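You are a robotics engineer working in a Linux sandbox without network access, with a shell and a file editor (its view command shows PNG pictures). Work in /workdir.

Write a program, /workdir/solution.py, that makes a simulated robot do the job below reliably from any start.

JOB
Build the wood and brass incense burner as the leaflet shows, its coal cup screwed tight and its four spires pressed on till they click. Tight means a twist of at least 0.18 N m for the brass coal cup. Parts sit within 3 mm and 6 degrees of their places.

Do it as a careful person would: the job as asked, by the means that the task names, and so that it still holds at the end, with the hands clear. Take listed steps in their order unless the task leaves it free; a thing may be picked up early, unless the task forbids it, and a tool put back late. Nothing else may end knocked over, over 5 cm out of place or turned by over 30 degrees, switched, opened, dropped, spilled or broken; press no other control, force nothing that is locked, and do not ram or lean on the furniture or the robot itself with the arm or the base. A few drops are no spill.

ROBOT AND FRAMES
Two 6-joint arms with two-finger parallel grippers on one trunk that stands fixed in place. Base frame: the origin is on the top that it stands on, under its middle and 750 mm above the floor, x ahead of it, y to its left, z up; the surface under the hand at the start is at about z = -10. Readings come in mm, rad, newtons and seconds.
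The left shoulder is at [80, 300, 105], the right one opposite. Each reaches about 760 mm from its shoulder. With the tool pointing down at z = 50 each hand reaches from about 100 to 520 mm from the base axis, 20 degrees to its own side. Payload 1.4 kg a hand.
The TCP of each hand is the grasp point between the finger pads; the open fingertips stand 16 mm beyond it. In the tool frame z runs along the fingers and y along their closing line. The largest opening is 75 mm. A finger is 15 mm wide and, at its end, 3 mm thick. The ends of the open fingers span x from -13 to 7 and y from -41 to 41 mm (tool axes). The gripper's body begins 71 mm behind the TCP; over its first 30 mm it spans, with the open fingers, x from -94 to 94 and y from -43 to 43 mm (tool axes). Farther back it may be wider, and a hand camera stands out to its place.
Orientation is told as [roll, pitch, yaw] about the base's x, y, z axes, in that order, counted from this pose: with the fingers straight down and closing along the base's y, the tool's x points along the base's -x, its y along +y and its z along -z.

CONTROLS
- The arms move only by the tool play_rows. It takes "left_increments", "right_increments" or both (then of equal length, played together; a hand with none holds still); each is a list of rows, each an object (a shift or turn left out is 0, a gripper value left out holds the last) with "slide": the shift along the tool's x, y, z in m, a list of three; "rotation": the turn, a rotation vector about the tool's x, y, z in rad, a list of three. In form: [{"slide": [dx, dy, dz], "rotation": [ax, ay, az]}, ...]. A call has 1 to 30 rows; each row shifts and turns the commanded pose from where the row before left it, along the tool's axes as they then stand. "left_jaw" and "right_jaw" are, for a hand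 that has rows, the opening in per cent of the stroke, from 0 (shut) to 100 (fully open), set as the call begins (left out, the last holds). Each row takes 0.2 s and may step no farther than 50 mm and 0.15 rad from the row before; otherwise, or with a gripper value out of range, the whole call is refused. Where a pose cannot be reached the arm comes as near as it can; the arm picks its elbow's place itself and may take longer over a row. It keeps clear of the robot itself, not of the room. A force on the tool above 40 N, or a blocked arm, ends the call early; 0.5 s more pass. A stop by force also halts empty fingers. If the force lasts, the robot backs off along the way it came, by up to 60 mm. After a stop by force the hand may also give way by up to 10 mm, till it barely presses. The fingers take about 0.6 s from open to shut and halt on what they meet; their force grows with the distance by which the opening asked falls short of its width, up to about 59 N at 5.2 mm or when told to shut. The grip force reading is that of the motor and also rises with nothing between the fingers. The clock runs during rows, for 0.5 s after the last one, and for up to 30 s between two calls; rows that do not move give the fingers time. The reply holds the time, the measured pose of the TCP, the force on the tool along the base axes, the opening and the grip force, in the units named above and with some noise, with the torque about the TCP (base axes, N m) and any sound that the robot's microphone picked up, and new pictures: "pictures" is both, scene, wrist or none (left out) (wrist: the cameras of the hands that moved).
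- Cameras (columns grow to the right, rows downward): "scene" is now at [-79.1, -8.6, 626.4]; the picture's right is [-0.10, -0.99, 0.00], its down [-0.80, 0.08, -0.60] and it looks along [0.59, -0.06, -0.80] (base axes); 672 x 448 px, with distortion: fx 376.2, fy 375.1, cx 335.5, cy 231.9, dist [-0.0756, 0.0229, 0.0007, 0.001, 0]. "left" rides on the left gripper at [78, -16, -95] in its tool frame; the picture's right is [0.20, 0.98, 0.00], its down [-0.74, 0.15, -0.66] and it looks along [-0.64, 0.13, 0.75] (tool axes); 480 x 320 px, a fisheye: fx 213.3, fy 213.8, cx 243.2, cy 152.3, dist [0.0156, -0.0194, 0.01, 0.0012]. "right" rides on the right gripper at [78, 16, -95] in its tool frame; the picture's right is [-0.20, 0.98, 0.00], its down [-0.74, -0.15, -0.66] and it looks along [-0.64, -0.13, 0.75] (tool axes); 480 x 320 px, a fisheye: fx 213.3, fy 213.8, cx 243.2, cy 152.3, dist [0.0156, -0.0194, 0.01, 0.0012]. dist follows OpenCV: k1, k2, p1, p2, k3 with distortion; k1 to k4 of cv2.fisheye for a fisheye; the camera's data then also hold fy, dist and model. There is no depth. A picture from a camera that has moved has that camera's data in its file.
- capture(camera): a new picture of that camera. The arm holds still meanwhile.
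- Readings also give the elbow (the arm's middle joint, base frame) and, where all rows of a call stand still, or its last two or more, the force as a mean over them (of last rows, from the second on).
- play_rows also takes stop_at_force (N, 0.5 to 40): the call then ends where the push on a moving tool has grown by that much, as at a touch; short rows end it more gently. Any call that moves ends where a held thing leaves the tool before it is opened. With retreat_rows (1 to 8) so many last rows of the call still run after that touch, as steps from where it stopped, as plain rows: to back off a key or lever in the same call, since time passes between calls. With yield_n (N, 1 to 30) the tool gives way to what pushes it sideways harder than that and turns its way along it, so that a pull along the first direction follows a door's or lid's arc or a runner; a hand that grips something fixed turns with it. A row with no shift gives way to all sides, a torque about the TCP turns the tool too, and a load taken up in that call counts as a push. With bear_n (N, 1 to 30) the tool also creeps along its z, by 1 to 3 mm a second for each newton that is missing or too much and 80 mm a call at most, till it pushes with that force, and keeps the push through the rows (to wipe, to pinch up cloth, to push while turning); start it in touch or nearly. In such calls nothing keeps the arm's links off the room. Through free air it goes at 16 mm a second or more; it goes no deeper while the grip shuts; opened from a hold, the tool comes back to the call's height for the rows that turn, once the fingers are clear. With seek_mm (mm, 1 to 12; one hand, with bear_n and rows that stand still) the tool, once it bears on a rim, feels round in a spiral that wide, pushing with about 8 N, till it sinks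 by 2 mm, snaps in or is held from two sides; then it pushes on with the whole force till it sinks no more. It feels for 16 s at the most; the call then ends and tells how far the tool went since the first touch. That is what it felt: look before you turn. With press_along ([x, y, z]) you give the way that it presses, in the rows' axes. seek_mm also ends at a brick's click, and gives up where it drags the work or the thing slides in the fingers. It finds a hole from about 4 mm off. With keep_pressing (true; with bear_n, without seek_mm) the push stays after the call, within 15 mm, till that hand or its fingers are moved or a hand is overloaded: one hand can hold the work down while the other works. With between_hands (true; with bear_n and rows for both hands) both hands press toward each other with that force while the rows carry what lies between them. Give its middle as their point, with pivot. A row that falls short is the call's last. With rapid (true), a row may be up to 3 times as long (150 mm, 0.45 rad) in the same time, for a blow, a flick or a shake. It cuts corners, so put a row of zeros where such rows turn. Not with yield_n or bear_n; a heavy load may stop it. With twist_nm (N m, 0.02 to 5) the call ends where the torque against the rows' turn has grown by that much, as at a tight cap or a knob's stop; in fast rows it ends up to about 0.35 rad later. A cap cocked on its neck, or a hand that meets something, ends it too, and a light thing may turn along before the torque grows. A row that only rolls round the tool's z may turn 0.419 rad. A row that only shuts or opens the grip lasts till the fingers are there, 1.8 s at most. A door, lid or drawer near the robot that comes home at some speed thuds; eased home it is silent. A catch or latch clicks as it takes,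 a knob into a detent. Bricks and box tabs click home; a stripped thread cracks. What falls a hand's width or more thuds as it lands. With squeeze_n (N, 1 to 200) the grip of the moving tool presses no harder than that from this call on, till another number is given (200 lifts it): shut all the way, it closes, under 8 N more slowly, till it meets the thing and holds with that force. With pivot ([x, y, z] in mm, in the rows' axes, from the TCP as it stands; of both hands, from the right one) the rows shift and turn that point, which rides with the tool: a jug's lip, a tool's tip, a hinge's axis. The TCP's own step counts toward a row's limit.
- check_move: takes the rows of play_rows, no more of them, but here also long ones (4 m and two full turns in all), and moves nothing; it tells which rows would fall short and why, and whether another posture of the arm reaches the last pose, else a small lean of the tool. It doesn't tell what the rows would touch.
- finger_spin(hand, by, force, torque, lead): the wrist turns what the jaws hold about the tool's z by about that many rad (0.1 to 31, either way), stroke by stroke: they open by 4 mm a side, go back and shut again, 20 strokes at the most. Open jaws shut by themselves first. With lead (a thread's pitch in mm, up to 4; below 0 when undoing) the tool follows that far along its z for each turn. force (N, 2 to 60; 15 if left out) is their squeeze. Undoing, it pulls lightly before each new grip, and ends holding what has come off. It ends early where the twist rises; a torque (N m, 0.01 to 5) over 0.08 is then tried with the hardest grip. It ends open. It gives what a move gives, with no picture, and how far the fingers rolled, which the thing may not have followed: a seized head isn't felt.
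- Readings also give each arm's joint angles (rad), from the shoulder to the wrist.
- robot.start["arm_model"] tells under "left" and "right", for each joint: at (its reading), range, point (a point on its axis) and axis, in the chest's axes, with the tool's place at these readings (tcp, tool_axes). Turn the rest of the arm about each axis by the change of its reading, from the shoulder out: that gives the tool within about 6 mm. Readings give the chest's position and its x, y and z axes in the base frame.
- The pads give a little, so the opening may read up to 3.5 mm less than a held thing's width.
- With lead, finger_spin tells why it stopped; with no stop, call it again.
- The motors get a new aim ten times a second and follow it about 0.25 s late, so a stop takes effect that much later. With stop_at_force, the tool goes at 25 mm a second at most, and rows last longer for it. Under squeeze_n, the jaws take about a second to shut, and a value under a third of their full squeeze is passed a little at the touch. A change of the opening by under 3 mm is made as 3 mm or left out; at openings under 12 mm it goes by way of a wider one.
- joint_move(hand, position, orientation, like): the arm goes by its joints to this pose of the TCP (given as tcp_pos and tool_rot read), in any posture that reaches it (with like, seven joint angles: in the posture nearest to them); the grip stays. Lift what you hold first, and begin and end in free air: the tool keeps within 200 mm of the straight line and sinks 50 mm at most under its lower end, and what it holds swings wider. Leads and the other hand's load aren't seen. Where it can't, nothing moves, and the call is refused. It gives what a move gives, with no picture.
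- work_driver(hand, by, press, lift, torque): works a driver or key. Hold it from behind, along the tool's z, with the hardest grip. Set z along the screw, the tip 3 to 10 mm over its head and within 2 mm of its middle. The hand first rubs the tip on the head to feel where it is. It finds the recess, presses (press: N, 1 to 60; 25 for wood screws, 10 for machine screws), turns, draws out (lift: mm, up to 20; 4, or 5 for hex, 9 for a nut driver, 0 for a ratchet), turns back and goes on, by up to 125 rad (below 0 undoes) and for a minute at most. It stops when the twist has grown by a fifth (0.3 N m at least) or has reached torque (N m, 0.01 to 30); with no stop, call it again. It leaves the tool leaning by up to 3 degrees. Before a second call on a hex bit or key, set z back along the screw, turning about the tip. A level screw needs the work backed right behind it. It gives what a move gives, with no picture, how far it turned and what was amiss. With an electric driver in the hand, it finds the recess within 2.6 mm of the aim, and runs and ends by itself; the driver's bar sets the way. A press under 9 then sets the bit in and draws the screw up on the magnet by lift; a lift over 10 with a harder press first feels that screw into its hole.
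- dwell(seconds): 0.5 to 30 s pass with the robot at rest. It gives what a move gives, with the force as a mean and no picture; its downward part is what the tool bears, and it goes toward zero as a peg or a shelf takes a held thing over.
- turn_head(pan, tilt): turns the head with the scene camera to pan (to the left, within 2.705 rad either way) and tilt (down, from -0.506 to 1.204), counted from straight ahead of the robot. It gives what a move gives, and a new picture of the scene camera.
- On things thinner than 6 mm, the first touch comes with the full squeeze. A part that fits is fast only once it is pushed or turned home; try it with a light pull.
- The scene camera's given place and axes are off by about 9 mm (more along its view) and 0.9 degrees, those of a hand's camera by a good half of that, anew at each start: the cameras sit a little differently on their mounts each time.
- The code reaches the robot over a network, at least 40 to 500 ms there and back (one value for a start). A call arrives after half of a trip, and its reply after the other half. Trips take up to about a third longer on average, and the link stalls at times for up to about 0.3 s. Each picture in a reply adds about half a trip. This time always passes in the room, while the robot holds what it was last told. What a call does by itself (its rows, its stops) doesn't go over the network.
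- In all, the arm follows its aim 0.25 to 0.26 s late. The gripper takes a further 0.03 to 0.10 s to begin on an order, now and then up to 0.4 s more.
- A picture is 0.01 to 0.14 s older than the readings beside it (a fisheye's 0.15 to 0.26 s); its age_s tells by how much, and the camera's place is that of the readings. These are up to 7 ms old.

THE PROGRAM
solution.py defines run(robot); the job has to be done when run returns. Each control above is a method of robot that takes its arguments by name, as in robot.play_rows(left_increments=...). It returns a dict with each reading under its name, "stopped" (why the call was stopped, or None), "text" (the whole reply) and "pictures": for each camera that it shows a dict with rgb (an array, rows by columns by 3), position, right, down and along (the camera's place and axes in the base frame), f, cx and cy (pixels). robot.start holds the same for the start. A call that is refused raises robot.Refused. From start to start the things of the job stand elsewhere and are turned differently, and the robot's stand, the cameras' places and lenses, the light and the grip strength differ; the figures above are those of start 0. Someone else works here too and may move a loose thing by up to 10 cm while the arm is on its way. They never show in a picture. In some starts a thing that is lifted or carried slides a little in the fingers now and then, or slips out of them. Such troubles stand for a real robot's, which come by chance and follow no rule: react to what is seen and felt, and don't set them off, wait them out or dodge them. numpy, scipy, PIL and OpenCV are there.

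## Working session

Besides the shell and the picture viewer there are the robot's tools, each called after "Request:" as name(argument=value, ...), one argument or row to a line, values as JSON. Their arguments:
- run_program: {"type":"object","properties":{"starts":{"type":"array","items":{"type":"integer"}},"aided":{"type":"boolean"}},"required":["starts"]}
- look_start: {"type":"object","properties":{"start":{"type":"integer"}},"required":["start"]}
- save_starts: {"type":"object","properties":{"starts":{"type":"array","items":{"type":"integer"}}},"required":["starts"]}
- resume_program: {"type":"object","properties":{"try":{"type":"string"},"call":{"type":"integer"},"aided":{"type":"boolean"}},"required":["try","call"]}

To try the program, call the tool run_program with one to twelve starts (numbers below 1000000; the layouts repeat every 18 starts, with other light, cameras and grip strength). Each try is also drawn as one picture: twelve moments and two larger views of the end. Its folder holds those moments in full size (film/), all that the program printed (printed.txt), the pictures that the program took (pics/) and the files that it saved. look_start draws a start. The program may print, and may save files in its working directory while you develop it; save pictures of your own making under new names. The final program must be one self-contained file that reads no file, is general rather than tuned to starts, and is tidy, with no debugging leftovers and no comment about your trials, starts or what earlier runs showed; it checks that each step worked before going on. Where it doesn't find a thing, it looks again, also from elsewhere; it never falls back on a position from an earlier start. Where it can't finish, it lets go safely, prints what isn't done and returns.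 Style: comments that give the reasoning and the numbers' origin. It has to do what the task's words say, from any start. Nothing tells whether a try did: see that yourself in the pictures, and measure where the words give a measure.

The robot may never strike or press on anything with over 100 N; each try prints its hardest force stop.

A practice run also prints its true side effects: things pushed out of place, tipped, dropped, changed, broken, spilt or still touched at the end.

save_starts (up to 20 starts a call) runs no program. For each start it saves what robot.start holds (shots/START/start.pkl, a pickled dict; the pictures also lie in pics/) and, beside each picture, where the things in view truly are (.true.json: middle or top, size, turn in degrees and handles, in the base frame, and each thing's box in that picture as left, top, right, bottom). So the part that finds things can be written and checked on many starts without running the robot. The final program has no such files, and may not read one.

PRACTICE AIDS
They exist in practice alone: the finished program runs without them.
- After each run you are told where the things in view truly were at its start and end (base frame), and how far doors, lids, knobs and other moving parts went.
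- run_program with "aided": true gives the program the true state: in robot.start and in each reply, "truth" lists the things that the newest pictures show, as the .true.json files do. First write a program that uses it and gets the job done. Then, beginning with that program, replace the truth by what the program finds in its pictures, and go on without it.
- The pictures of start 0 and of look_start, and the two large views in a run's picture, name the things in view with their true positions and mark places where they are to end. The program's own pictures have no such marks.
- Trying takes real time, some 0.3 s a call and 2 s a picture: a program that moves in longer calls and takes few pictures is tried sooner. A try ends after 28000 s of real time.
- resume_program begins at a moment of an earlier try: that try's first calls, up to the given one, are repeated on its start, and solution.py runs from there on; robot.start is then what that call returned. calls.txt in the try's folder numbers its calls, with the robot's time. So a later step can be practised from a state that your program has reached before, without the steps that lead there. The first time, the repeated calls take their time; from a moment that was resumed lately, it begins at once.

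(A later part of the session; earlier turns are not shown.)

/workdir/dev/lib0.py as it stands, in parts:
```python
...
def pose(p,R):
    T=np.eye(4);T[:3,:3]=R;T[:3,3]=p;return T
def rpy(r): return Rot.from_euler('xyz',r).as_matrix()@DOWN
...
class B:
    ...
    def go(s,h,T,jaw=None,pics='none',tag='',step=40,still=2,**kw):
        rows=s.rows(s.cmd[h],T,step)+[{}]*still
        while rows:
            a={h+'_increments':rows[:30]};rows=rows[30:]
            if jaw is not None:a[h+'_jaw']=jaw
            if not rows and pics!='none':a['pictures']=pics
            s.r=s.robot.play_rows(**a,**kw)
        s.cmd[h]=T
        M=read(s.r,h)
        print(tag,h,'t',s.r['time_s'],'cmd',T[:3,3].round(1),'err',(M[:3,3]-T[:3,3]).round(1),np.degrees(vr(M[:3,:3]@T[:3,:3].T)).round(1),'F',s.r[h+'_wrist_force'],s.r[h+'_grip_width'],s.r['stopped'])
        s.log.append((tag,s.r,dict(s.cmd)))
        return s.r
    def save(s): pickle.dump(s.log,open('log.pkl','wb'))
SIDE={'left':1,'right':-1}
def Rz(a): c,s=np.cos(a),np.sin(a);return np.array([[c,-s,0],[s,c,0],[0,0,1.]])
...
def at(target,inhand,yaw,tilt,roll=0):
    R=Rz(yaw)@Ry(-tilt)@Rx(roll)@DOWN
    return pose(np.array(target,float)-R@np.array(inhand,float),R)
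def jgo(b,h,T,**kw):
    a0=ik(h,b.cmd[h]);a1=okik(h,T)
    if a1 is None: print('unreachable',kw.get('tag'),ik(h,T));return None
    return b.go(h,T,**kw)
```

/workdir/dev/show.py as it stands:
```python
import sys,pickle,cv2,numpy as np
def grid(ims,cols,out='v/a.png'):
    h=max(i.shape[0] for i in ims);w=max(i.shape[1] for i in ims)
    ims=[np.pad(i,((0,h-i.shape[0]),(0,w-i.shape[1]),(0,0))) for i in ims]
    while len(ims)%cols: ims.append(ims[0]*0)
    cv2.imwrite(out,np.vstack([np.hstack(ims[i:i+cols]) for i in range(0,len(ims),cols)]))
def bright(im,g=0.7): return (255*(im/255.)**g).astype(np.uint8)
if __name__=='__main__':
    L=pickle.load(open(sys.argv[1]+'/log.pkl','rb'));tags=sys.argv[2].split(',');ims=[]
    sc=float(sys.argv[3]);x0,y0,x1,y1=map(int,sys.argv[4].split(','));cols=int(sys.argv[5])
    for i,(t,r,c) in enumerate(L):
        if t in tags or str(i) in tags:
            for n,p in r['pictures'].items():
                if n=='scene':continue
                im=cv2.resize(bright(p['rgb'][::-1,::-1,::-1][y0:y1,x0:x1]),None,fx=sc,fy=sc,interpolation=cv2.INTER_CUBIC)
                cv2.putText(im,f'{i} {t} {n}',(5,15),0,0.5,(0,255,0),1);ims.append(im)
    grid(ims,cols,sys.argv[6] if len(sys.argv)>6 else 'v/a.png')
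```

```bash
cd /workdir; sed -i "s/^        print(tag,h,'t'/        say(tag,h,'t'/" dev/lib0.py; cat >> dev/lib0.py <<'E'
def say(*a): print(*a,file=open('log.txt','a'))
E
cat > dev/e5.py <<'E'
def run(robot):
    b=B(robot)
    def az(h,p): return np.arctan2(p[1]-300*SIDE[h],p[0]-60)
    park={h:pose([370,300*SIDE[h],230],rpy([0,-0.6,0])) for h in SIDE}
    for h in SIDE: b.go(h,park[h])
    def find(name,near=None):
        L=[t for t in b.r.get('truth',robot.start['truth']) if t['name']==name] or [t for t in robot.start['truth'] if t['name']==name]
        return min(L,key=lambda t:0 if near is None else np.hypot(t['centre'][0]-near[0],t['centre'][1]-near[1]))
    z=find('incense burner foot')['foot_top_z'][0]
    def show(h,name,full,dz,near=None,jaw=100):
        o='left' if h=='right' else 'right'
        def aim():
            t=find(full,near);p=np.array([*t['centre'][:2],z+dz])+([2,4,2] if h=='right' else [4,5,0]);yaw=az(h,p)
            if name=='head':
                yaw+=(np.radians(t['yaw'])-yaw+np.pi/4)%(np.pi/2)-np.pi/4;p=p+Rz(yaw)@[0,-52,0]
            if name=='spire': yaw+=(np.radians(t['yaw'])-yaw+np.pi/2)%(np.pi)-np.pi/2
            if name=='pillar': yaw=-np.pi/2
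            return p,yaw
        p,yaw=aim();a=az(h,p)
        hi=at([60+300*np.cos(a),300*SIDE[h]+300*np.sin(a),200],[0,0,0],a,0.4)
        jgo(b,h,hi,jaw=jaw)
        for i in range(2):
            jgo(b,h,at(p+[0,0,75],[0,0,0],yaw,0),pics='wrist',tag=name+'0');p,yaw=aim()
        jgo(b,h,at(p,[0,0,0],yaw,0),pics='wrist',tag=name+'0',step=15)
        b.go(h,b.cmd[h],jaw=0,still=5,pics='wrist',tag=name+'0')
        jgo(b,h,at(p+[0,0,75],[0,0,0],yaw,0),pics='wrist',tag=name+'0')
        jgo(b,h,hi)
        q=np.array([250,0,200.]);big=name=='head'
        for k,(yy,tt,rr) in enumerate(((1,0.5,0),(1.3,1.0,0),(1.4,1.3,0),(0.6,0.9,0))):
            if jgo(b,h,at(q,[0,0,0],az(h,q)*yy,tt)) is None: continue
            m=(b.cmd[h]@[0,45*big,20,1])[:3]
            jgo(b,o,at(m,[-25,0,110 if big else 60],az(o,q),0.6),pics='wrist',tag=name,still=3)
            if big: jgo(b,o,at(m,[-25,0,170],az(o,q),0.7))
        b.go(o,park[o])
        jgo(b,h,hi)
        jgo(b,h,at(p+[0,0,75],[0,0,0],yaw,0),pics='wrist',tag=name+'0')
        jgo(b,h,at(p+[0,0,1],[0,0,0],yaw,0),step=15)
        b.go(h,b.cmd[h],jaw=jaw,still=4)
        jgo(b,h,at(p+[0,0,75],[0,0,0],yaw,0))
        jgo(b,h,hi)
    show('right','cup','brass coal cup',54)
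    show('right','dome','pierced brass dome',49)
    show('right','head','incense burner head',48)
    show('right','spindle','red middle spindle',64)
    b.go('right',park['right'])
    show('left','spire','brass corner spire',19,(208,253),50)
    show('left','pillar','turned pillar',82,(200,150),55)
    b.save()
E
cat dev/lib0.py dev/e5.py > solution.py
```

```text
(no output)
```

Request:
run_program(
  starts=[8],
  aided=true,
)

```text
start 8: the program ran to its end; ended at 286 s after 139 calls; force stops 1, the hardest at 40 N; side effects: none; picture: runs/006_start8/film.png
truly, at the start (base frame, mm): incense burner foot middle [389.0, -7.0, 66.0], turned -6.0 degrees; turned pillar middle [194.0, 145.0, 42.0], turned -90.0 degrees; turned pillar middle [194.0, 93.0, 42.0], turned -90.0 degrees; turned pillar middle [142.0, 145.0, 42.0], turned -90.0 degrees; turned pillar middle [142.0, 93.0, 42.0], turned -90.0 degrees; red middle spindle middle [234.0, -99.0, 22.0], turned -93.0 degrees; incense burner head middle [262.0, -363.0, 18.0], turned -102.0 degrees; pierced brass dome middle [388.0, -146.0, 15.0], turned 141.0 degrees; brass coal cup middle [141.0, -205.0, 17.0], turned 91.0 degrees; brass corner spire middle [267.0, 363.0, -2.0], turned -80.0 degrees; brass corner spire middle [265.0, 119.0, -2.0], turned -35.0 degrees; brass corner spire middle [208.0, 253.0, -2.0], turned -78.0 degrees; brass corner spire middle [256.0, 425.0, -2.0], turned 18.0 degrees; tin of brass polish middle [629.0, -435.0, 4.0], turned -81.0 degrees; pillar holder middle [168.0, 119.0, 0.0], turned -90.0 degrees; leaflet middle [609.0, 33.0, 123.0], turned -94.0 degrees
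truly, at the end (base frame, mm): incense burner foot middle [389.0, -7.0, 66.0], turned -6.0 degrees; turned pillar middle [229.0, 145.0, 13.0], turned -83.0 degrees; turned pillar middle [194.0, 93.0, 42.0], turned -90.0 degrees; turned pillar middle [141.0, 145.0, 42.0], turned -90.0 degrees; turned pillar middle [142.0, 93.0, 42.0], turned -90.0 degrees; red middle spindle middle [234.0, -99.0, 22.0], turned -93.0 degrees; incense burner head middle [262.0, -363.0, 18.0], turned -102.0 degrees; pierced brass dome middle [388.0, -146.0, 15.0], turned 141.0 degrees; brass coal cup middle [141.0, -205.0, 17.0], turned 91.0 degrees; brass corner spire middle [267.0, 363.0, -2.0], turned -80.0 degrees; brass corner spire middle [265.0, 119.0, -2.0], turned -35.0 degrees; brass corner spire middle [211.0, 253.0, -2.0], turned 7.0 degrees; brass corner spire middle [256.0, 425.0, -2.0], turned 18.0 degrees; pillar holder middle [167.0, 119.0, 0.0], turned -90.0 degrees; leaflet middle [609.0, 33.0, 123.0], turned -94.0 degrees; tin of brass polish middle [629.0, -435.0, 4.0], turned -81.0 degrees
```

```bash
cd /workdir; grep -E "^[a-z]+0" runs/006_start8/log.txt | cut -c1-130 | awk 'NR%6==4||NR%6==5'; grep stopped runs/006_start8/log.txt | cut -c1-200; python3 dev/show.py runs/006_start8 cup,dome,head,spindle,spire,pillar 1.3 150,80,330,250 6;  python3 dev/show.py runs/006_start8 cup0,dome0,head0,pillar0 1.0 110,100,350,300 6 v/b.png
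```

```text
cup0 right t 14.1 cmd [ 143. -201.   46.] err [ 1.6 -1.6 33.4] [-0.3 -0.1  0.1] F [-0.2, 0.8, -0.3] 0.0 None
cup0 right t 15.7 cmd [ 143. -201.  121.] err [-0.7 -3.4 35.3] [-0.1 -0.3  0.3] F [-0.2, -1.3, -0.1] 0.0 None
dome0 right t 57.2 cmd [ 390. -142.   41.] err [-5.  -3.6 42.7] [ 1.2 -2.7  0.1] F [0.2, -0.1, -0.4] 0.0 None
dome0 right t 58.8 cmd [ 390. -142.  116.] err [-7.1 -5.9 45.4] [ 1.5 -3.4  0. ] F [-0.9, -1.0, -0.4] 0.0 None
head0 right t 101.9 cmd [ 253.2 -409.9   40. ] err [-3.  -0.3 28.3] [ 1.7 -3.2  0.1] F [0.9, -1.8, -0.1] 0.0 None
head0 right t 103.7 cmd [ 253.2 -409.9  115. ] err [-10.7  -5.6  25. ] [ 1.7 -3.   0. ] F [0.9, 0.5, -0.9] 0.0 None
spindle0 right t 156.8 cmd [236. -95.  56.] err [-4.7 -4.6 38.7] [ 1.4 -3.3 -0.1] F [0.0, 0.1, 0.1] 0.0 None
spindle0 right t 158.4 cmd [236. -95. 131.] err [-10.8  -6.7  32.2] [ 1.1 -3.   0.1] F [0.3, 0.1, -0.6] 0.0 None
spire0 left t 203.4 cmd [212. 258.   9.] err [-4.7 19.6  2.3] [-0.1 -0.3  5. ] F [0.1, 1.1, 1.7] 13.1 None
spire0 left t 205.0 cmd [212. 258.  84.] err [-5.7 20.3 -1.3] [0.2 0.5 5.1] F [0.2, 0.9, -0.9] 13.1 None
pillar0 left t 250.5 cmd [198. 150.  72.] err [ 2.5 19.9  3.4] [-0.2  0.2  5.2] F [0.6, 0.6, -0.3] 15.6 stopped in row 1 (left han
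pillar0 left t 252.1 cmd [198. 150. 147.] err [ 3.4 20.6  0.3] [0.  0.3 5.2] F [0.6, -0.6, -0.7] 15.6 None
pillar0 left t 250.5 cmd [198. 150.  72.] err [ 2.5 19.9  3.4] [-0.2  0.2  5.2] F [0.6, 0.6, -0.3] 15.6 stopped in row 1 (left hand): the force on the tool passed its limit at 40 N (the readings are f
```

View /workdir/v/a.png

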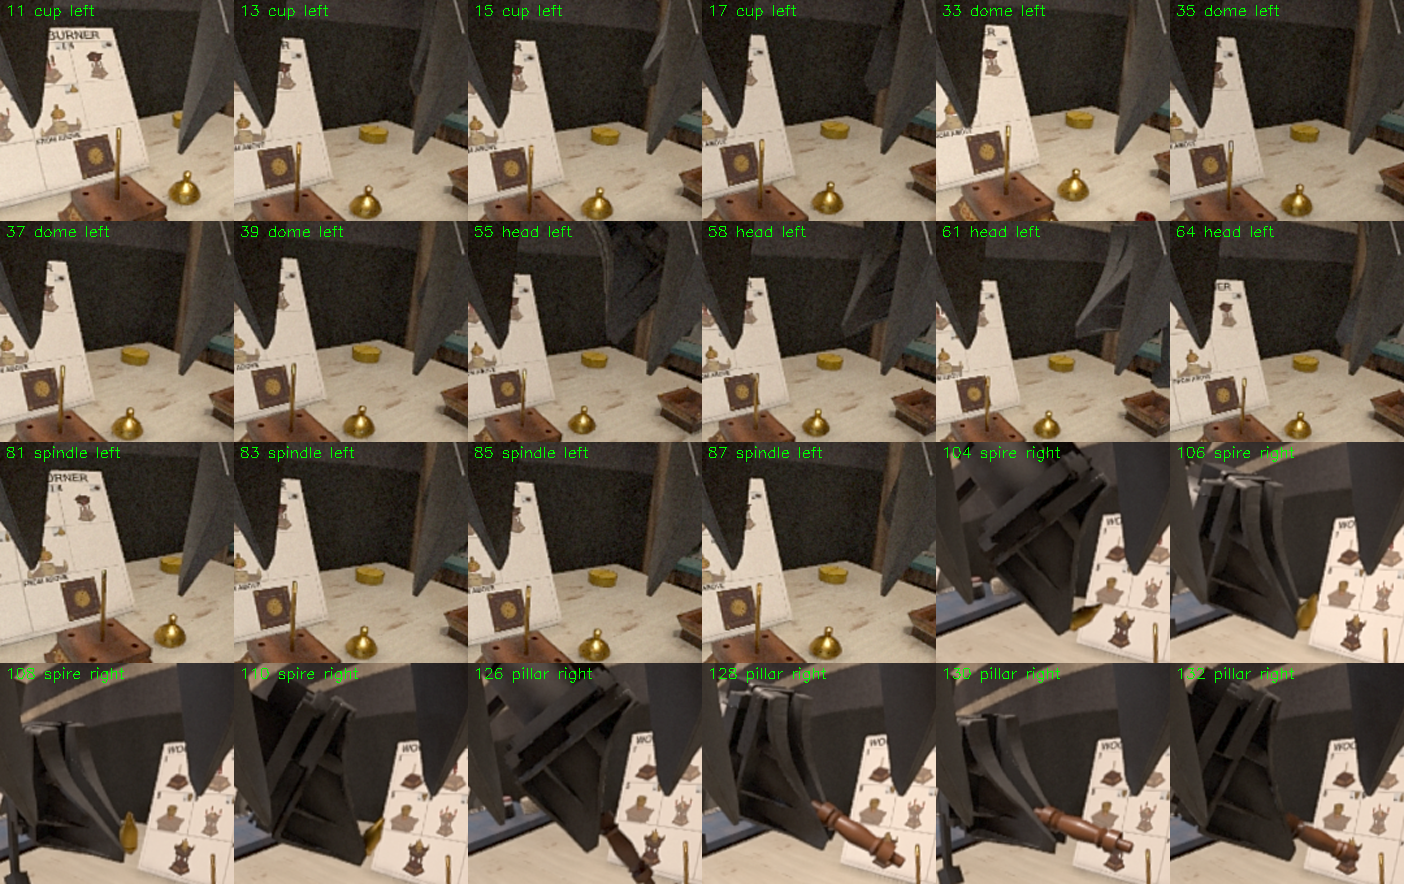

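View /workdir/v/b.png

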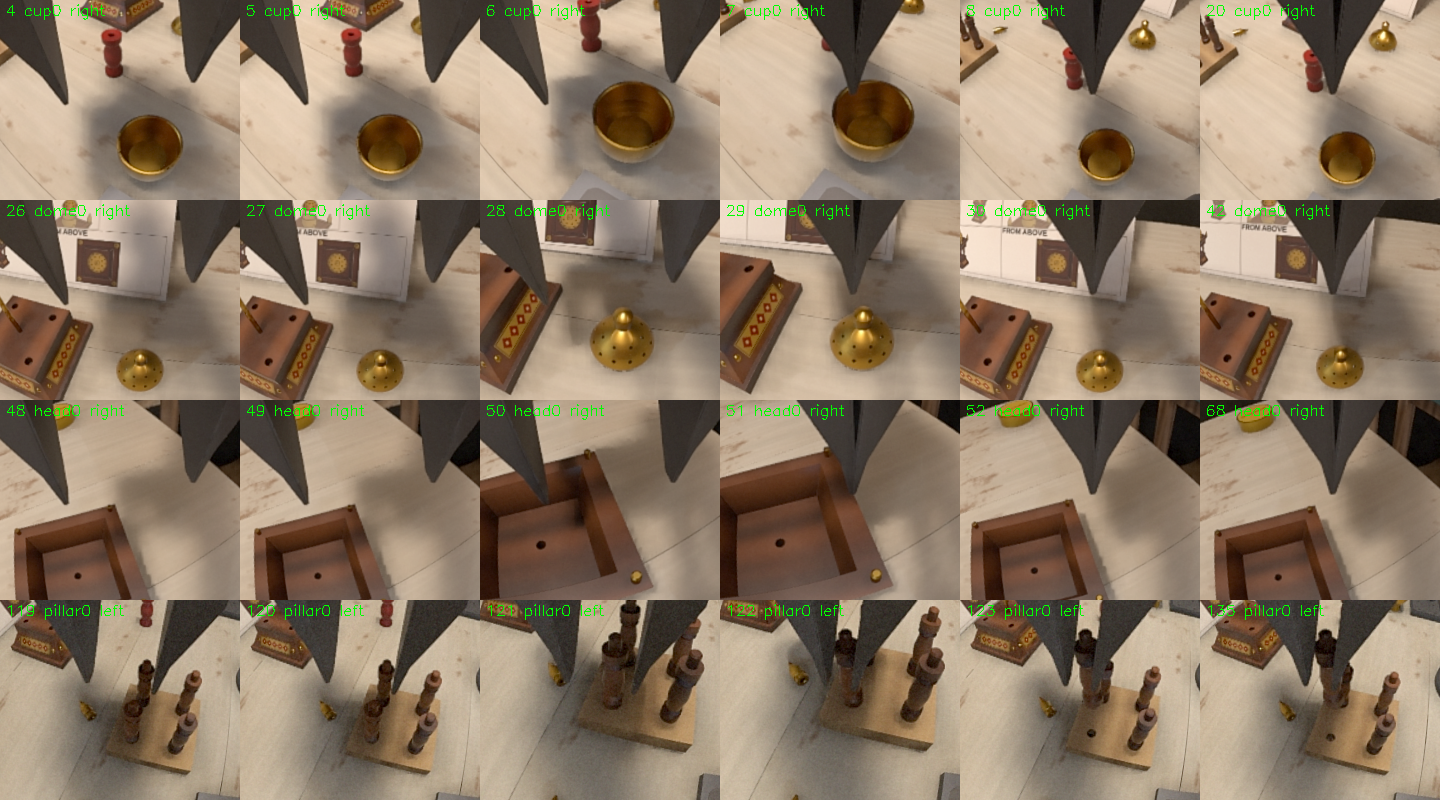

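```bash
cd /workdir; python3 -c "
import pickle
L=pickle.load(open('runs/006_start8/log.pkl','rb'))
base=set(L[0][1])
for i,(t,r,c) in enumerate(L):
    for k in r:
        if k not in base and 'allow' not in k and 'mean' not in k: print(i,t,k,':',r[k],r['left_joint angles'],r['right_joint angles'])
    if r['stopped']: print(r['stopped'])
L=pickle.load(open('runs/005_start4/log.pkl','rb'))
print([r['stopped'] for t,r,c in L if t=='touch'])
" | cut -c1-600
```

```text
6 cup0 right hand out of reach, approached as far as the arm can : row 4 (row 4: the arm would meet the robot's body; short by 16.0 mm and 0.0 rad) [0.0, -0.162, 0.0, 1.613, 1.096, 1.569, 0.0] [0.866, -0.379, 0.0, 2.309, 1.21, 1.576, -0.01]
11 cup left hand out of reach, approached as far as the arm can : row 8 (row 8: the arm would meet the other arm; short by 26.0 mm and 0.087 rad) [0.846, -0.262, 0.0, 1.759, 1.115, 1.677, 0.009] [1.0, 0.059, 0.0, 1.325, 1.37, 1.564, -0.007]
26 dome0 right hand out of reach, approached as far as the arm can : row 4 (row 4: joint 4 at its end (1 is at the shoulder); short by 13.0 mm and 0.052 rad) [-0.124, -0.197, 0.0, 1.642, 1.105, 1.552, -0.033] [0.445, 0.482, 0.0, 1.066, 1.532, 1.573, -0.003]
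122 pillar0 stops so far : 1, the hardest at 40 N [0.874, -0.157, 0.0, 2.168, 1.131, 1.567, -0.606] [-0.059, -0.218, 0.0, 1.529, 1.183, 1.522, -0.021]
122 pillar0 stopped in row 1 (left hand) : the force on the tool passed its limit at 40 N (the readings are from after the stop); the commanded pose is now the measured one [0.874, -0.157, 0.0, 2.168, 1.131, 1.567, -0.606] [-0.059, -0.218, 0.0, 1.529, 1.183, 1.522, -0.021]
stopped in row 1 (left hand): the force on the tool passed its limit at 40 N (the readings are from after the stop); the commanded pose is now the measured one
123 pillar0 stops so far : 1, the hardest at 40 N [0.869, -0.168, 0.0, 1.89, 1.422, 1.567, -0.611] [-0.059, -0.218, 0.0, 1.529, 1.183, 1.522, -0.023]
124  stops so far : 1, the hardest at 40 N [0.744, -0.101, 0.0, 1.62, 1.232, 1.566, 0.007] [-0.059, -0.218, 0.0, 1.529, 1.183, 1.522, -0.023]
125  stops so far : 1, the hardest at 40 N [0.916, 0.005, 0.0, 1.545, 1.094, 1.566, 0.012] [-0.059, -0.218, 0.0, 1.529, 1.183, 1.522, -0.023]
126 pillar stops so far : 1, the hardest at 40 N [0.916, 0.005, 0.0, 1.545, 1.094, 1.566, 0.012] [1.025, -0.29, 0.0, 1.648, 1.143, 1.607, 0.007]
127  stops so far : 1, the hardest at 40 N [0.78, -0.38, 0.0, 2.098, 0.471, 1.208, -0.244] [1.025, -0.29, 0.0, 1.648, 1.143, 1.607, 0.007]
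128 pillar stops so far : 1, the hardest at 40 N [0.78, -0.38, 0.0, 2.098, 0.471, 1.208, -0.244] [1.018, -0.295, 0.0, 1.628, 1.166, 1.606, 0.003]
129  stops so far : 1, the hardest at 40 N [0.656, -0.503, 0.0, 2.4, 0.014, 0.941, -0.202] [1.018, -0.295, 0.0, 1.628, 1.166, 1.606, 0.003]
130 pillar stops so far : 1, the hardest at 40 N [0.656, -0.503, 0.0, 2.4, 0.014, 0.941, -0.202] [1.009, -0.3, 0.0, 1.607, 1.189, 1.604, 0.0]
131  stops so far : 1, the hardest at 40 N [1.086, -0.283, 0.0, 1.965, 0.644, 2.009, 0.384] [1.009, -0.3, 0.0, 1.607, 1.189, 1.604, 0.0]
132 pillar stops so far : 1, the hardest at 40 N [1.086, -0.283, 0.0, 1.965, 0.644, 2.009, 0.384] [0.988, -0.272, 0.0, 1.606, 1.157, 1.595, -0.017]
133  stops so far : 1, the hardest at 40 N [1.086, -0.283, 0.0, 1.965, 0.644, 2.009, 0.384] [-0.056, -0.229, 0.0, 1.531, 1.196, 1.527, -0.023]
134  stops so far : 1, the hardest at 40 N [0.738, -0.105, 0.0, 1.623, 1.218, 1.567, 0.007] [-0.056, -0.229, 0.0, 1.531, 1.196, 1.527, -0.023]
135 pillar0 stops so far : 1, the hardest at 40 N [0.867, -0.164, 0.0, 1.874, 1.433, 1.56, -0.604] [-0.056, -0.229, 0.0, 1.531, 1.196, 1.527, -0.023]
136  stops so far : 1, the hardest at 40 N [0.874, -0.162, 0.0, 2.135, 1.166, 1.562, -0.6] [-0.056, -0.229, 0.0, 1.531, 1.196, 1.527, -0.023]
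137  stops so far : 1, the hardest at 40 N [0.876, -0.162, 0.0, 2.133, 1.171, 1.564, -0.602] [-0.056, -0.229, 0.0, 1.531, 1.196, 1.527, -0.023]
138  stops so far : 1, the hardest at 40 N [0.876, -0.173, 0.0, 1.894, 1.424, 1.564, -0.602] [-0.056, -0.229, 0.0, 1.531, 1.196, 1.527, -0.023]
139  stops so far : 1, the hardest at 40 N [0.733, -0.108, 0.0, 1.621, 1.234, 1.56, -0.007] [-0.056, -0.229, 0.0, 1.531, 1.196, 1.527, -0.023]
["stopped in row 13 (left hand): the force on the tool changed by as much as was asked; the commanded pose now lies on the row's line, as far along as the tool got"]
```

```bash
cd /workdir && ls -la . src dev runs | head -100 && cat src/a_geometry.py && cat src/b_shapes.py
```

```text
.:
total 44
drwxr-xr-x  9 agent agent 4096 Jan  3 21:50 .
drwxr-xr-x 22 root  root  4096 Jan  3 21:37 ..
drwxr-xr-x  2 agent agent 4096 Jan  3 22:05 dev
drwxr-xr-x  2 agent agent 4096 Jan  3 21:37 pics
drwxr-xr-x  9 agent agent 4096 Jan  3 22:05 runs
drwxr-xr-x 20 agent agent 4096 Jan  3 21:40 shots
-rw-r--r--  1 agent agent 5882 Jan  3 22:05 solution.py
drwxr-xr-x  2 agent agent 4096 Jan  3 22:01 src
drwxr-xr-x  3 agent agent 4096 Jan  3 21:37 start0
drwxr-xr-x  2 agent agent 4096 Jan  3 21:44 v

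dev:
total 1336
drwxr-xr-x 2 agent agent    4096 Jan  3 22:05 .
drwxr-xr-x 9 agent agent    4096 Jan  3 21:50 ..
-rw-r--r-- 1 agent agent    3447 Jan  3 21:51 cal.py
-rw-r--r-- 1 agent agent    1337 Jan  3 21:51 cal_fing.py
-rw-r--r-- 1 agent agent    3403 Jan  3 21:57 cal_fing2.py
-rw-r--r-- 1 agent agent    2427 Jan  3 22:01 cal_foot.py
-rw-r--r-- 1 agent agent     642 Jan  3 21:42 e1.py
-rw-r--r-- 1 agent agent    1806 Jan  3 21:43 e2.py
-rw-r--r-- 1 agent agent    2515 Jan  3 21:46 e3.py
-rw-r--r-- 1 agent agent    2358 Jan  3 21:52 e4.py
-rw-r--r-- 1 agent agent    2558 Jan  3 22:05 e5.py
-rw-r--r-- 1 agent agent 1297175 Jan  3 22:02 err.pkl
-rw-r--r-- 1 agent agent    1503 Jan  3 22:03 err.py
-rw-r--r-- 1 agent agent    1481 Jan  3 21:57 fing.pkl
-rw-r--r-- 1 agent agent    1055 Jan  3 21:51 k.py
-rw-r--r-- 1 agent agent    3324 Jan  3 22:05 lib0.py
-rw-r--r-- 1 agent agent     847 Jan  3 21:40 mont.py
-rw-r--r-- 1 agent agent    1052 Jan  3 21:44 show.py

runs:
total 36
drwxr-xr-x 9 agent agent 4096 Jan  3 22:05 .
drwxr-xr-x 9 agent agent 4096 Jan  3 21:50 ..
drwxr-xr-x 4 agent agent 4096 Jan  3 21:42 002_start0
drwxr-xr-x 4 agent agent 4096 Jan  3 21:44 003_start14
drwxr-xr-x 4 agent agent 4096 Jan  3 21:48 004_start4
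drwxr-xr-x 4 agent agent 4096 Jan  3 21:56 005_start22
drwxr-xr-x 4 agent agent 4096 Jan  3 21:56 005_start4
drwxr-xr-x 4 agent agent 4096 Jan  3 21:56 005_start40
drwxr-xr-x 4 agent agent 4096 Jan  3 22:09 006_start8

src:
total 36
drwxr-xr-x 2 agent agent 4096 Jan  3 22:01 .
drwxr-xr-x 9 agent agent 4096 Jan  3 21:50 ..
-rw-r--r-- 1 agent agent 2341 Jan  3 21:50 a_geometry.py
-rw-r--r-- 1 agent agent 8259 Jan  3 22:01 b_shapes.py
-rw-r--r-- 1 agent agent 8452 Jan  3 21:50 d_vision.py
import itertools

import cv2
import numpy as np
from scipy import ndimage
from scipy.spatial import ConvexHull
from scipy.spatial.transform import Rotation

# --------------------------------------------------------------------------------------
# Poses are 4 x 4 matrices in mm. A small motion is six numbers: shift, rotation vector.
# --------------------------------------------------------------------------------------

UP = np.array([0.0, 0.0, 1.0])
DOWN = np.diag([-1.0, 1.0, -1.0])  # the tool's axes at roll = pitch = yaw = 0
DEG = np.pi / 180


def rot_x(a):
    c, s = np.cos(a), np.sin(a)
    return np.array([[1, 0, 0], [0, c, -s], [0, s, c]])


def rot_y(a):
    c, s = np.cos(a), np.sin(a)
    return np.array([[c, 0, s], [0, 1, 0], [-s, 0, c]])


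def rot_z(a):
    c, s = np.cos(a), np.sin(a)
    return np.array([[c, -s, 0], [s, c, 0], [0, 0, 1]])


def rot(vector):
    return cv2.Rodrigues(np.array(vector, float))[0]


def rotvec(matrix):
    return Rotation.from_matrix(matrix).as_rotvec()


def norm(v):
    return np.linalg.norm(v, axis=-1)


def unit(v):
    v = np.asarray(v, float)
    return v / np.maximum(norm(v), 1e-9)[..., None]


def wrap(angle, period=2 * np.pi):
    return (angle + period / 2) % period - period / 2


def swing(a, b):
    """The shortest turn that takes the direction a to b, as a rotation vector."""
    axis = np.cross(a, b)
    return unit(axis) * np.arctan2(norm(axis), np.dot(a, b))


def pose(place=(0, 0, 0), axes=np.eye(3)):
    result = np.eye(4)
    result[:3, :3], result[:3, 3] = axes, place
    return result


def inverse(frame):
    return pose(-frame[:3, :3].T @ frame[:3, 3], frame[:3, :3].T)


def apply(frame, points):
    return np.asarray(points, float) @ frame[:3, :3].T + frame[:3, 3]


def shifted(frame, shift):
    return pose(frame[:3, 3] + shift, frame[:3, :3])


def about(point, turn):
    """The motion that turns by a rotation matrix about a point."""
    return pose(point - turn @ point, turn)


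def heading(frame):
    return np.arctan2(frame[1, 0], frame[0, 0])


def lean(frame):
    """The angle between a part's axis and the vertical."""
    return np.arccos(np.clip(frame[2, 2], -1, 1))


def between(a, b, share):
    turn = rotvec(a[:3, :3].T @ b[:3, :3])
    return pose(a[:3, 3] + share * (b[:3, 3] - a[:3, 3]), a[:3, :3] @ rot(share * turn))


# --------------------------------------------------------------------------------------
# Shapes. Every part is made of round or square bodies, each given by its profile.
# --------------------------------------------------------------------------------------

TABLE, WOOD, BRASS, RED, BEECH, FINGER, HOLE, PAINT = range(8)
# Usual colours of these materials as shares of the lit table's red, green and blue.
COLOURS = np.array([[0.85, 0.85, 0.85], [0.42, 0.25, 0.21], [0.62, 0.47, 0.14],
                    [0.60, 0.15, 0.17], [0.85, 0.68, 0.48], [0.22, 0.24, 0.28],
                    [0.10, 0.06, 0.05], [0.65, 0.47, 0.18]])
CORNERS = np.array([[1.0, 1.0], [-1.0, 1.0], [-1.0, -1.0], [1.0, -1.0]])


def spaced(length, step):
    """Shares of a line's length, about a step apart and clear of its ends."""
    count = max(1, int(round(length / step)))
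    return (np.arange(count) + 0.5) / count


class Body:
    """A closed profile of (half width, height), anticlockwise, swept round or square."""

    def __init__(self, material, profile, square=False, at=(0, 0, 0)):
        self.material, self.square, self.at = material, square, np.array(at, float)
        corners = np.array(profile, float)
        runs = np.roll(corners, -1, 0) - corners
        real = np.maximum(corners[:, 0], corners[:, 0] + runs[:, 0]) > 0  # not on the axis
        self.start, self.run = corners[real], runs[real]
        self.normal = unit(self.run[:, ::-1] * [1, -1])
        self.step = 3.0 if square else min(2.0, max(0.8, corners[:, 0].max() / 6))
        self.middle = self.at + UP * (corners[:, 1].min() + corners[:, 1].max()) / 2
        self.extent = np.hypot(corners[:, 0].max() * (1.42 if square else 1),
                               np.ptp(corners[:, 1]) / 2) + 0.1
        self.flank = np.array([[*(a + s * d), *d, *n] for a, d, n
                               in zip(self.start, self.run, self.normal) if abs(n[0]) > 0.05
                               for s in spaced(norm(d), self.step)])
        self.creases = np.array(list(self._creases()))

    def _creases(self):
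        """Rows of a point on a sharp edge, its direction, and the two faces' normals."""
        for (r, z), n, m in zip(self.start, self.normal, np.roll(self.normal, 1, 0)):
            if r == 0:
                continue
            faces = [[0, 1, 0], [n[0], 0, n[1]], [m[0], 0, m[1]]]
            if self.square:
                for side, s in itertools.product(range(4), spaced(2 * r, self.step)):
                    yield np.array([[r, r * (2 * s - 1), z]] + faces) @ rot_z(side * np.pi / 2)
            else:
                for s in spaced(2 * np.pi * r, self.step):
                    yield np.array([[r, 0, z]] + faces) @ rot_z(2 * np.pi * s)
        for side, (r, z, dr, dz, nr, nz) in itertools.product(range(4 * self.square), self.flank):
            yield np.array([[r, r, z], unit([dr, dr, dz]), [nr, 0, nz],
                            [0, nr, nz]]) @ rot_z(side * np.pi / 2)

    def edges(self, eye):
        """Points and directions of the outline seen from the eye, and of plain creases."""
        eye = eye - self.at
        point, along, one, two = self.creases.transpose(1, 0, 2)
        sees_one, sees_two = ((eye - point) * one).sum(1) > 0, ((eye - point) * two).sum(1) > 0
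        keep = (sees_one != sees_two) | (sees_one & ((one * two).sum(1) < 0.5))
        point, along = [point[keep]], [along[keep]]
        if not self.square:
            r, z, dr, dz, nr, nz = self.flank.T
            cosine = (r - nz * (eye[2] - z) / nr) / max(np.hypot(*eye[:2]), 1e-6)
            keep = abs(cosine) < 1
            for side in (1, -1):
                a = np.arctan2(eye[1], eye[0]) + side * np.arccos(np.clip(cosine, -1, 1))
                point.append(np.c_[r * np.cos(a), r * np.sin(a), z][keep])
                along.append(unit(np.c_[dr * np.cos(a), dr * np.sin(a), dz])[keep])
        return np.vstack(point) + self.at, np.vstack(along)

    def width(self, x, y):
        return np.maximum(abs(x), abs(y)) if self.square else np.hypot(x, y)

    def trace(self, eye, rays):
        """How far each ray from the eye goes before it meets this body."""
        depth = np.full(len(rays), np.inf)
        near = norm(np.cross(rays, self.middle - eye)) < self.extent
        if not near.any():
            return depth
        (ex, ey, ez), (x, y, z) = eye - self.at, rays[near].T[:, :, None]
        nr, nz = self.normal.T
        rest = (self.normal * self.start).sum(1) - nz * ez
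        with np.errstate(all='ignore'):
            if self.square:
                t = np.array([(rest - nr * e) / (nr * d + nz * z)
                              for e, d in ((ex, x), (-ex, -x), (ey, y), (-ey, -y))])
            else:
                a = nr ** 2 * (x * x + y * y) - (nz * z) ** 2
                b = nr ** 2 * (ex * x + ey * y) + rest * nz * z
                root = np.sqrt(np.maximum(b * b - a * (nr ** 2 * (ex * ex + ey * ey) - rest ** 2), 0))
                t = np.array([(-b - root) / a, (-b + root) / a])
            dr = self.width(ex + t * x, ey + t * y) - self.start[:, 0]
            dz = ez + t * z - self.start[:, 1]
            share = (dr * self.run[:, 0] + dz * self.run[:, 1]) / norm(self.run) ** 2
            met = (abs(dr * nr + dz * nz) < 0.01) & (share >= 0) & (share <= 1) & (t > 0)
        depth[near] = np.where(met, t, np.inf).min((0, 2))
        return depth


class Shape:
    """Bodies, and marks (closed polygons such as painted panels) on their faces."""

    def __init__(self, bodies, marks=()):
        self.bodies = bodies
        rows = [[*(a + s * (b - a)), *unit(b - a), outside, inside]
                for polygon, inside, outside in marks
                for a, b in zip(polygon, np.roll(polygon, -1, 0)) for s in spaced(norm(b - a), 3)]
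        self.marks = np.array(rows).reshape(-1, 8)


def ring(radius, x, y, z, count=16):
    a = 2 * np.pi * np.arange(count) / count
    return np.c_[x + radius * np.cos(a), y + radius * np.sin(a), np.full(count, z)]


def panels(half, low, high):
    """The painted panels on four sloping sides; low and high are (half width, height)."""
    polygon = np.array([[low[0], -half, low[1]], [low[0], half, low[1]],
                        [high[0], half, high[1]], [high[0], -half, high[1]]])
    return [(polygon @ rot_z(side * np.pi / 2), PAINT, WOOD) for side in range(4)]


class Block:
    """A convex piece of a finger between two cross-sections of four corners each."""

    material = FINGER

    def __init__(self, first, second, capped):
        self.planes = np.unique(ConvexHull(np.vstack([first, second])).equations.round(6), axis=0)
        lines = list(zip(first, second)) + list(zip(first, np.roll(first, 1, 0))) * capped
        self.lines = np.array([[a + s * (b - a), unit(b - a)] for a, b in lines
                               for s in spaced(norm(b - a), 1.5)])

    def edges(self, eye):
        normals, offsets = self.planes[:, :3], self.planes[:, 3]
        on = abs(self.lines[:, 0] @ normals.T + offsets) < 0.01
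        facing = normals @ eye + offsets > 0
        outline = self.lines[(on & facing).any(1) & (on & ~facing).any(1)]
        return outline[:, 0], outline[:, 1]

    def trace(self, eye, rays):
        slope = rays @ self.planes[:, :3].T + 1e-12
        t = -(self.planes[:, :3] @ eye + self.planes[:, 3]) / slope
        enter, leave = np.where(slope < 0, t, 0).max(1), np.where(slope > 0, t, np.inf).min(1)
        return np.where(enter < leave, enter, np.inf)


# A finger's cross-sections from the tip back, fitted to the hand cameras' pictures:
# z, rear x, front x, and the inner and outer y counted from the pad.
FINGER_SECTIONS = [(16, -5.6, 5.3, 0.15, 2.75), (3.9, -16.6, 5.3, 0.15, 5.0),
                   (-11, -30.5, 5.3, 1.0, 7.65), (-42, -58.5, 5.6, 2.9, 20.4),
                   (-66, -80, 6, 3, 26)]


def fingers(opening, pieces=4):
    blocks = []
    for side in (1, -1):
        cuts = [np.array([[x, side * (opening / 2 + y), z] for x, y in
                          ((rear, inner), (front, inner), (front, outer), (rear, outer))])
                for z, rear, front, inner, outer in FINGER_SECTIONS]
        blocks += [Block(cuts[i], cuts[i + 1], i == 0) for i in range(pieces)]
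    return Shape(blocks)
```

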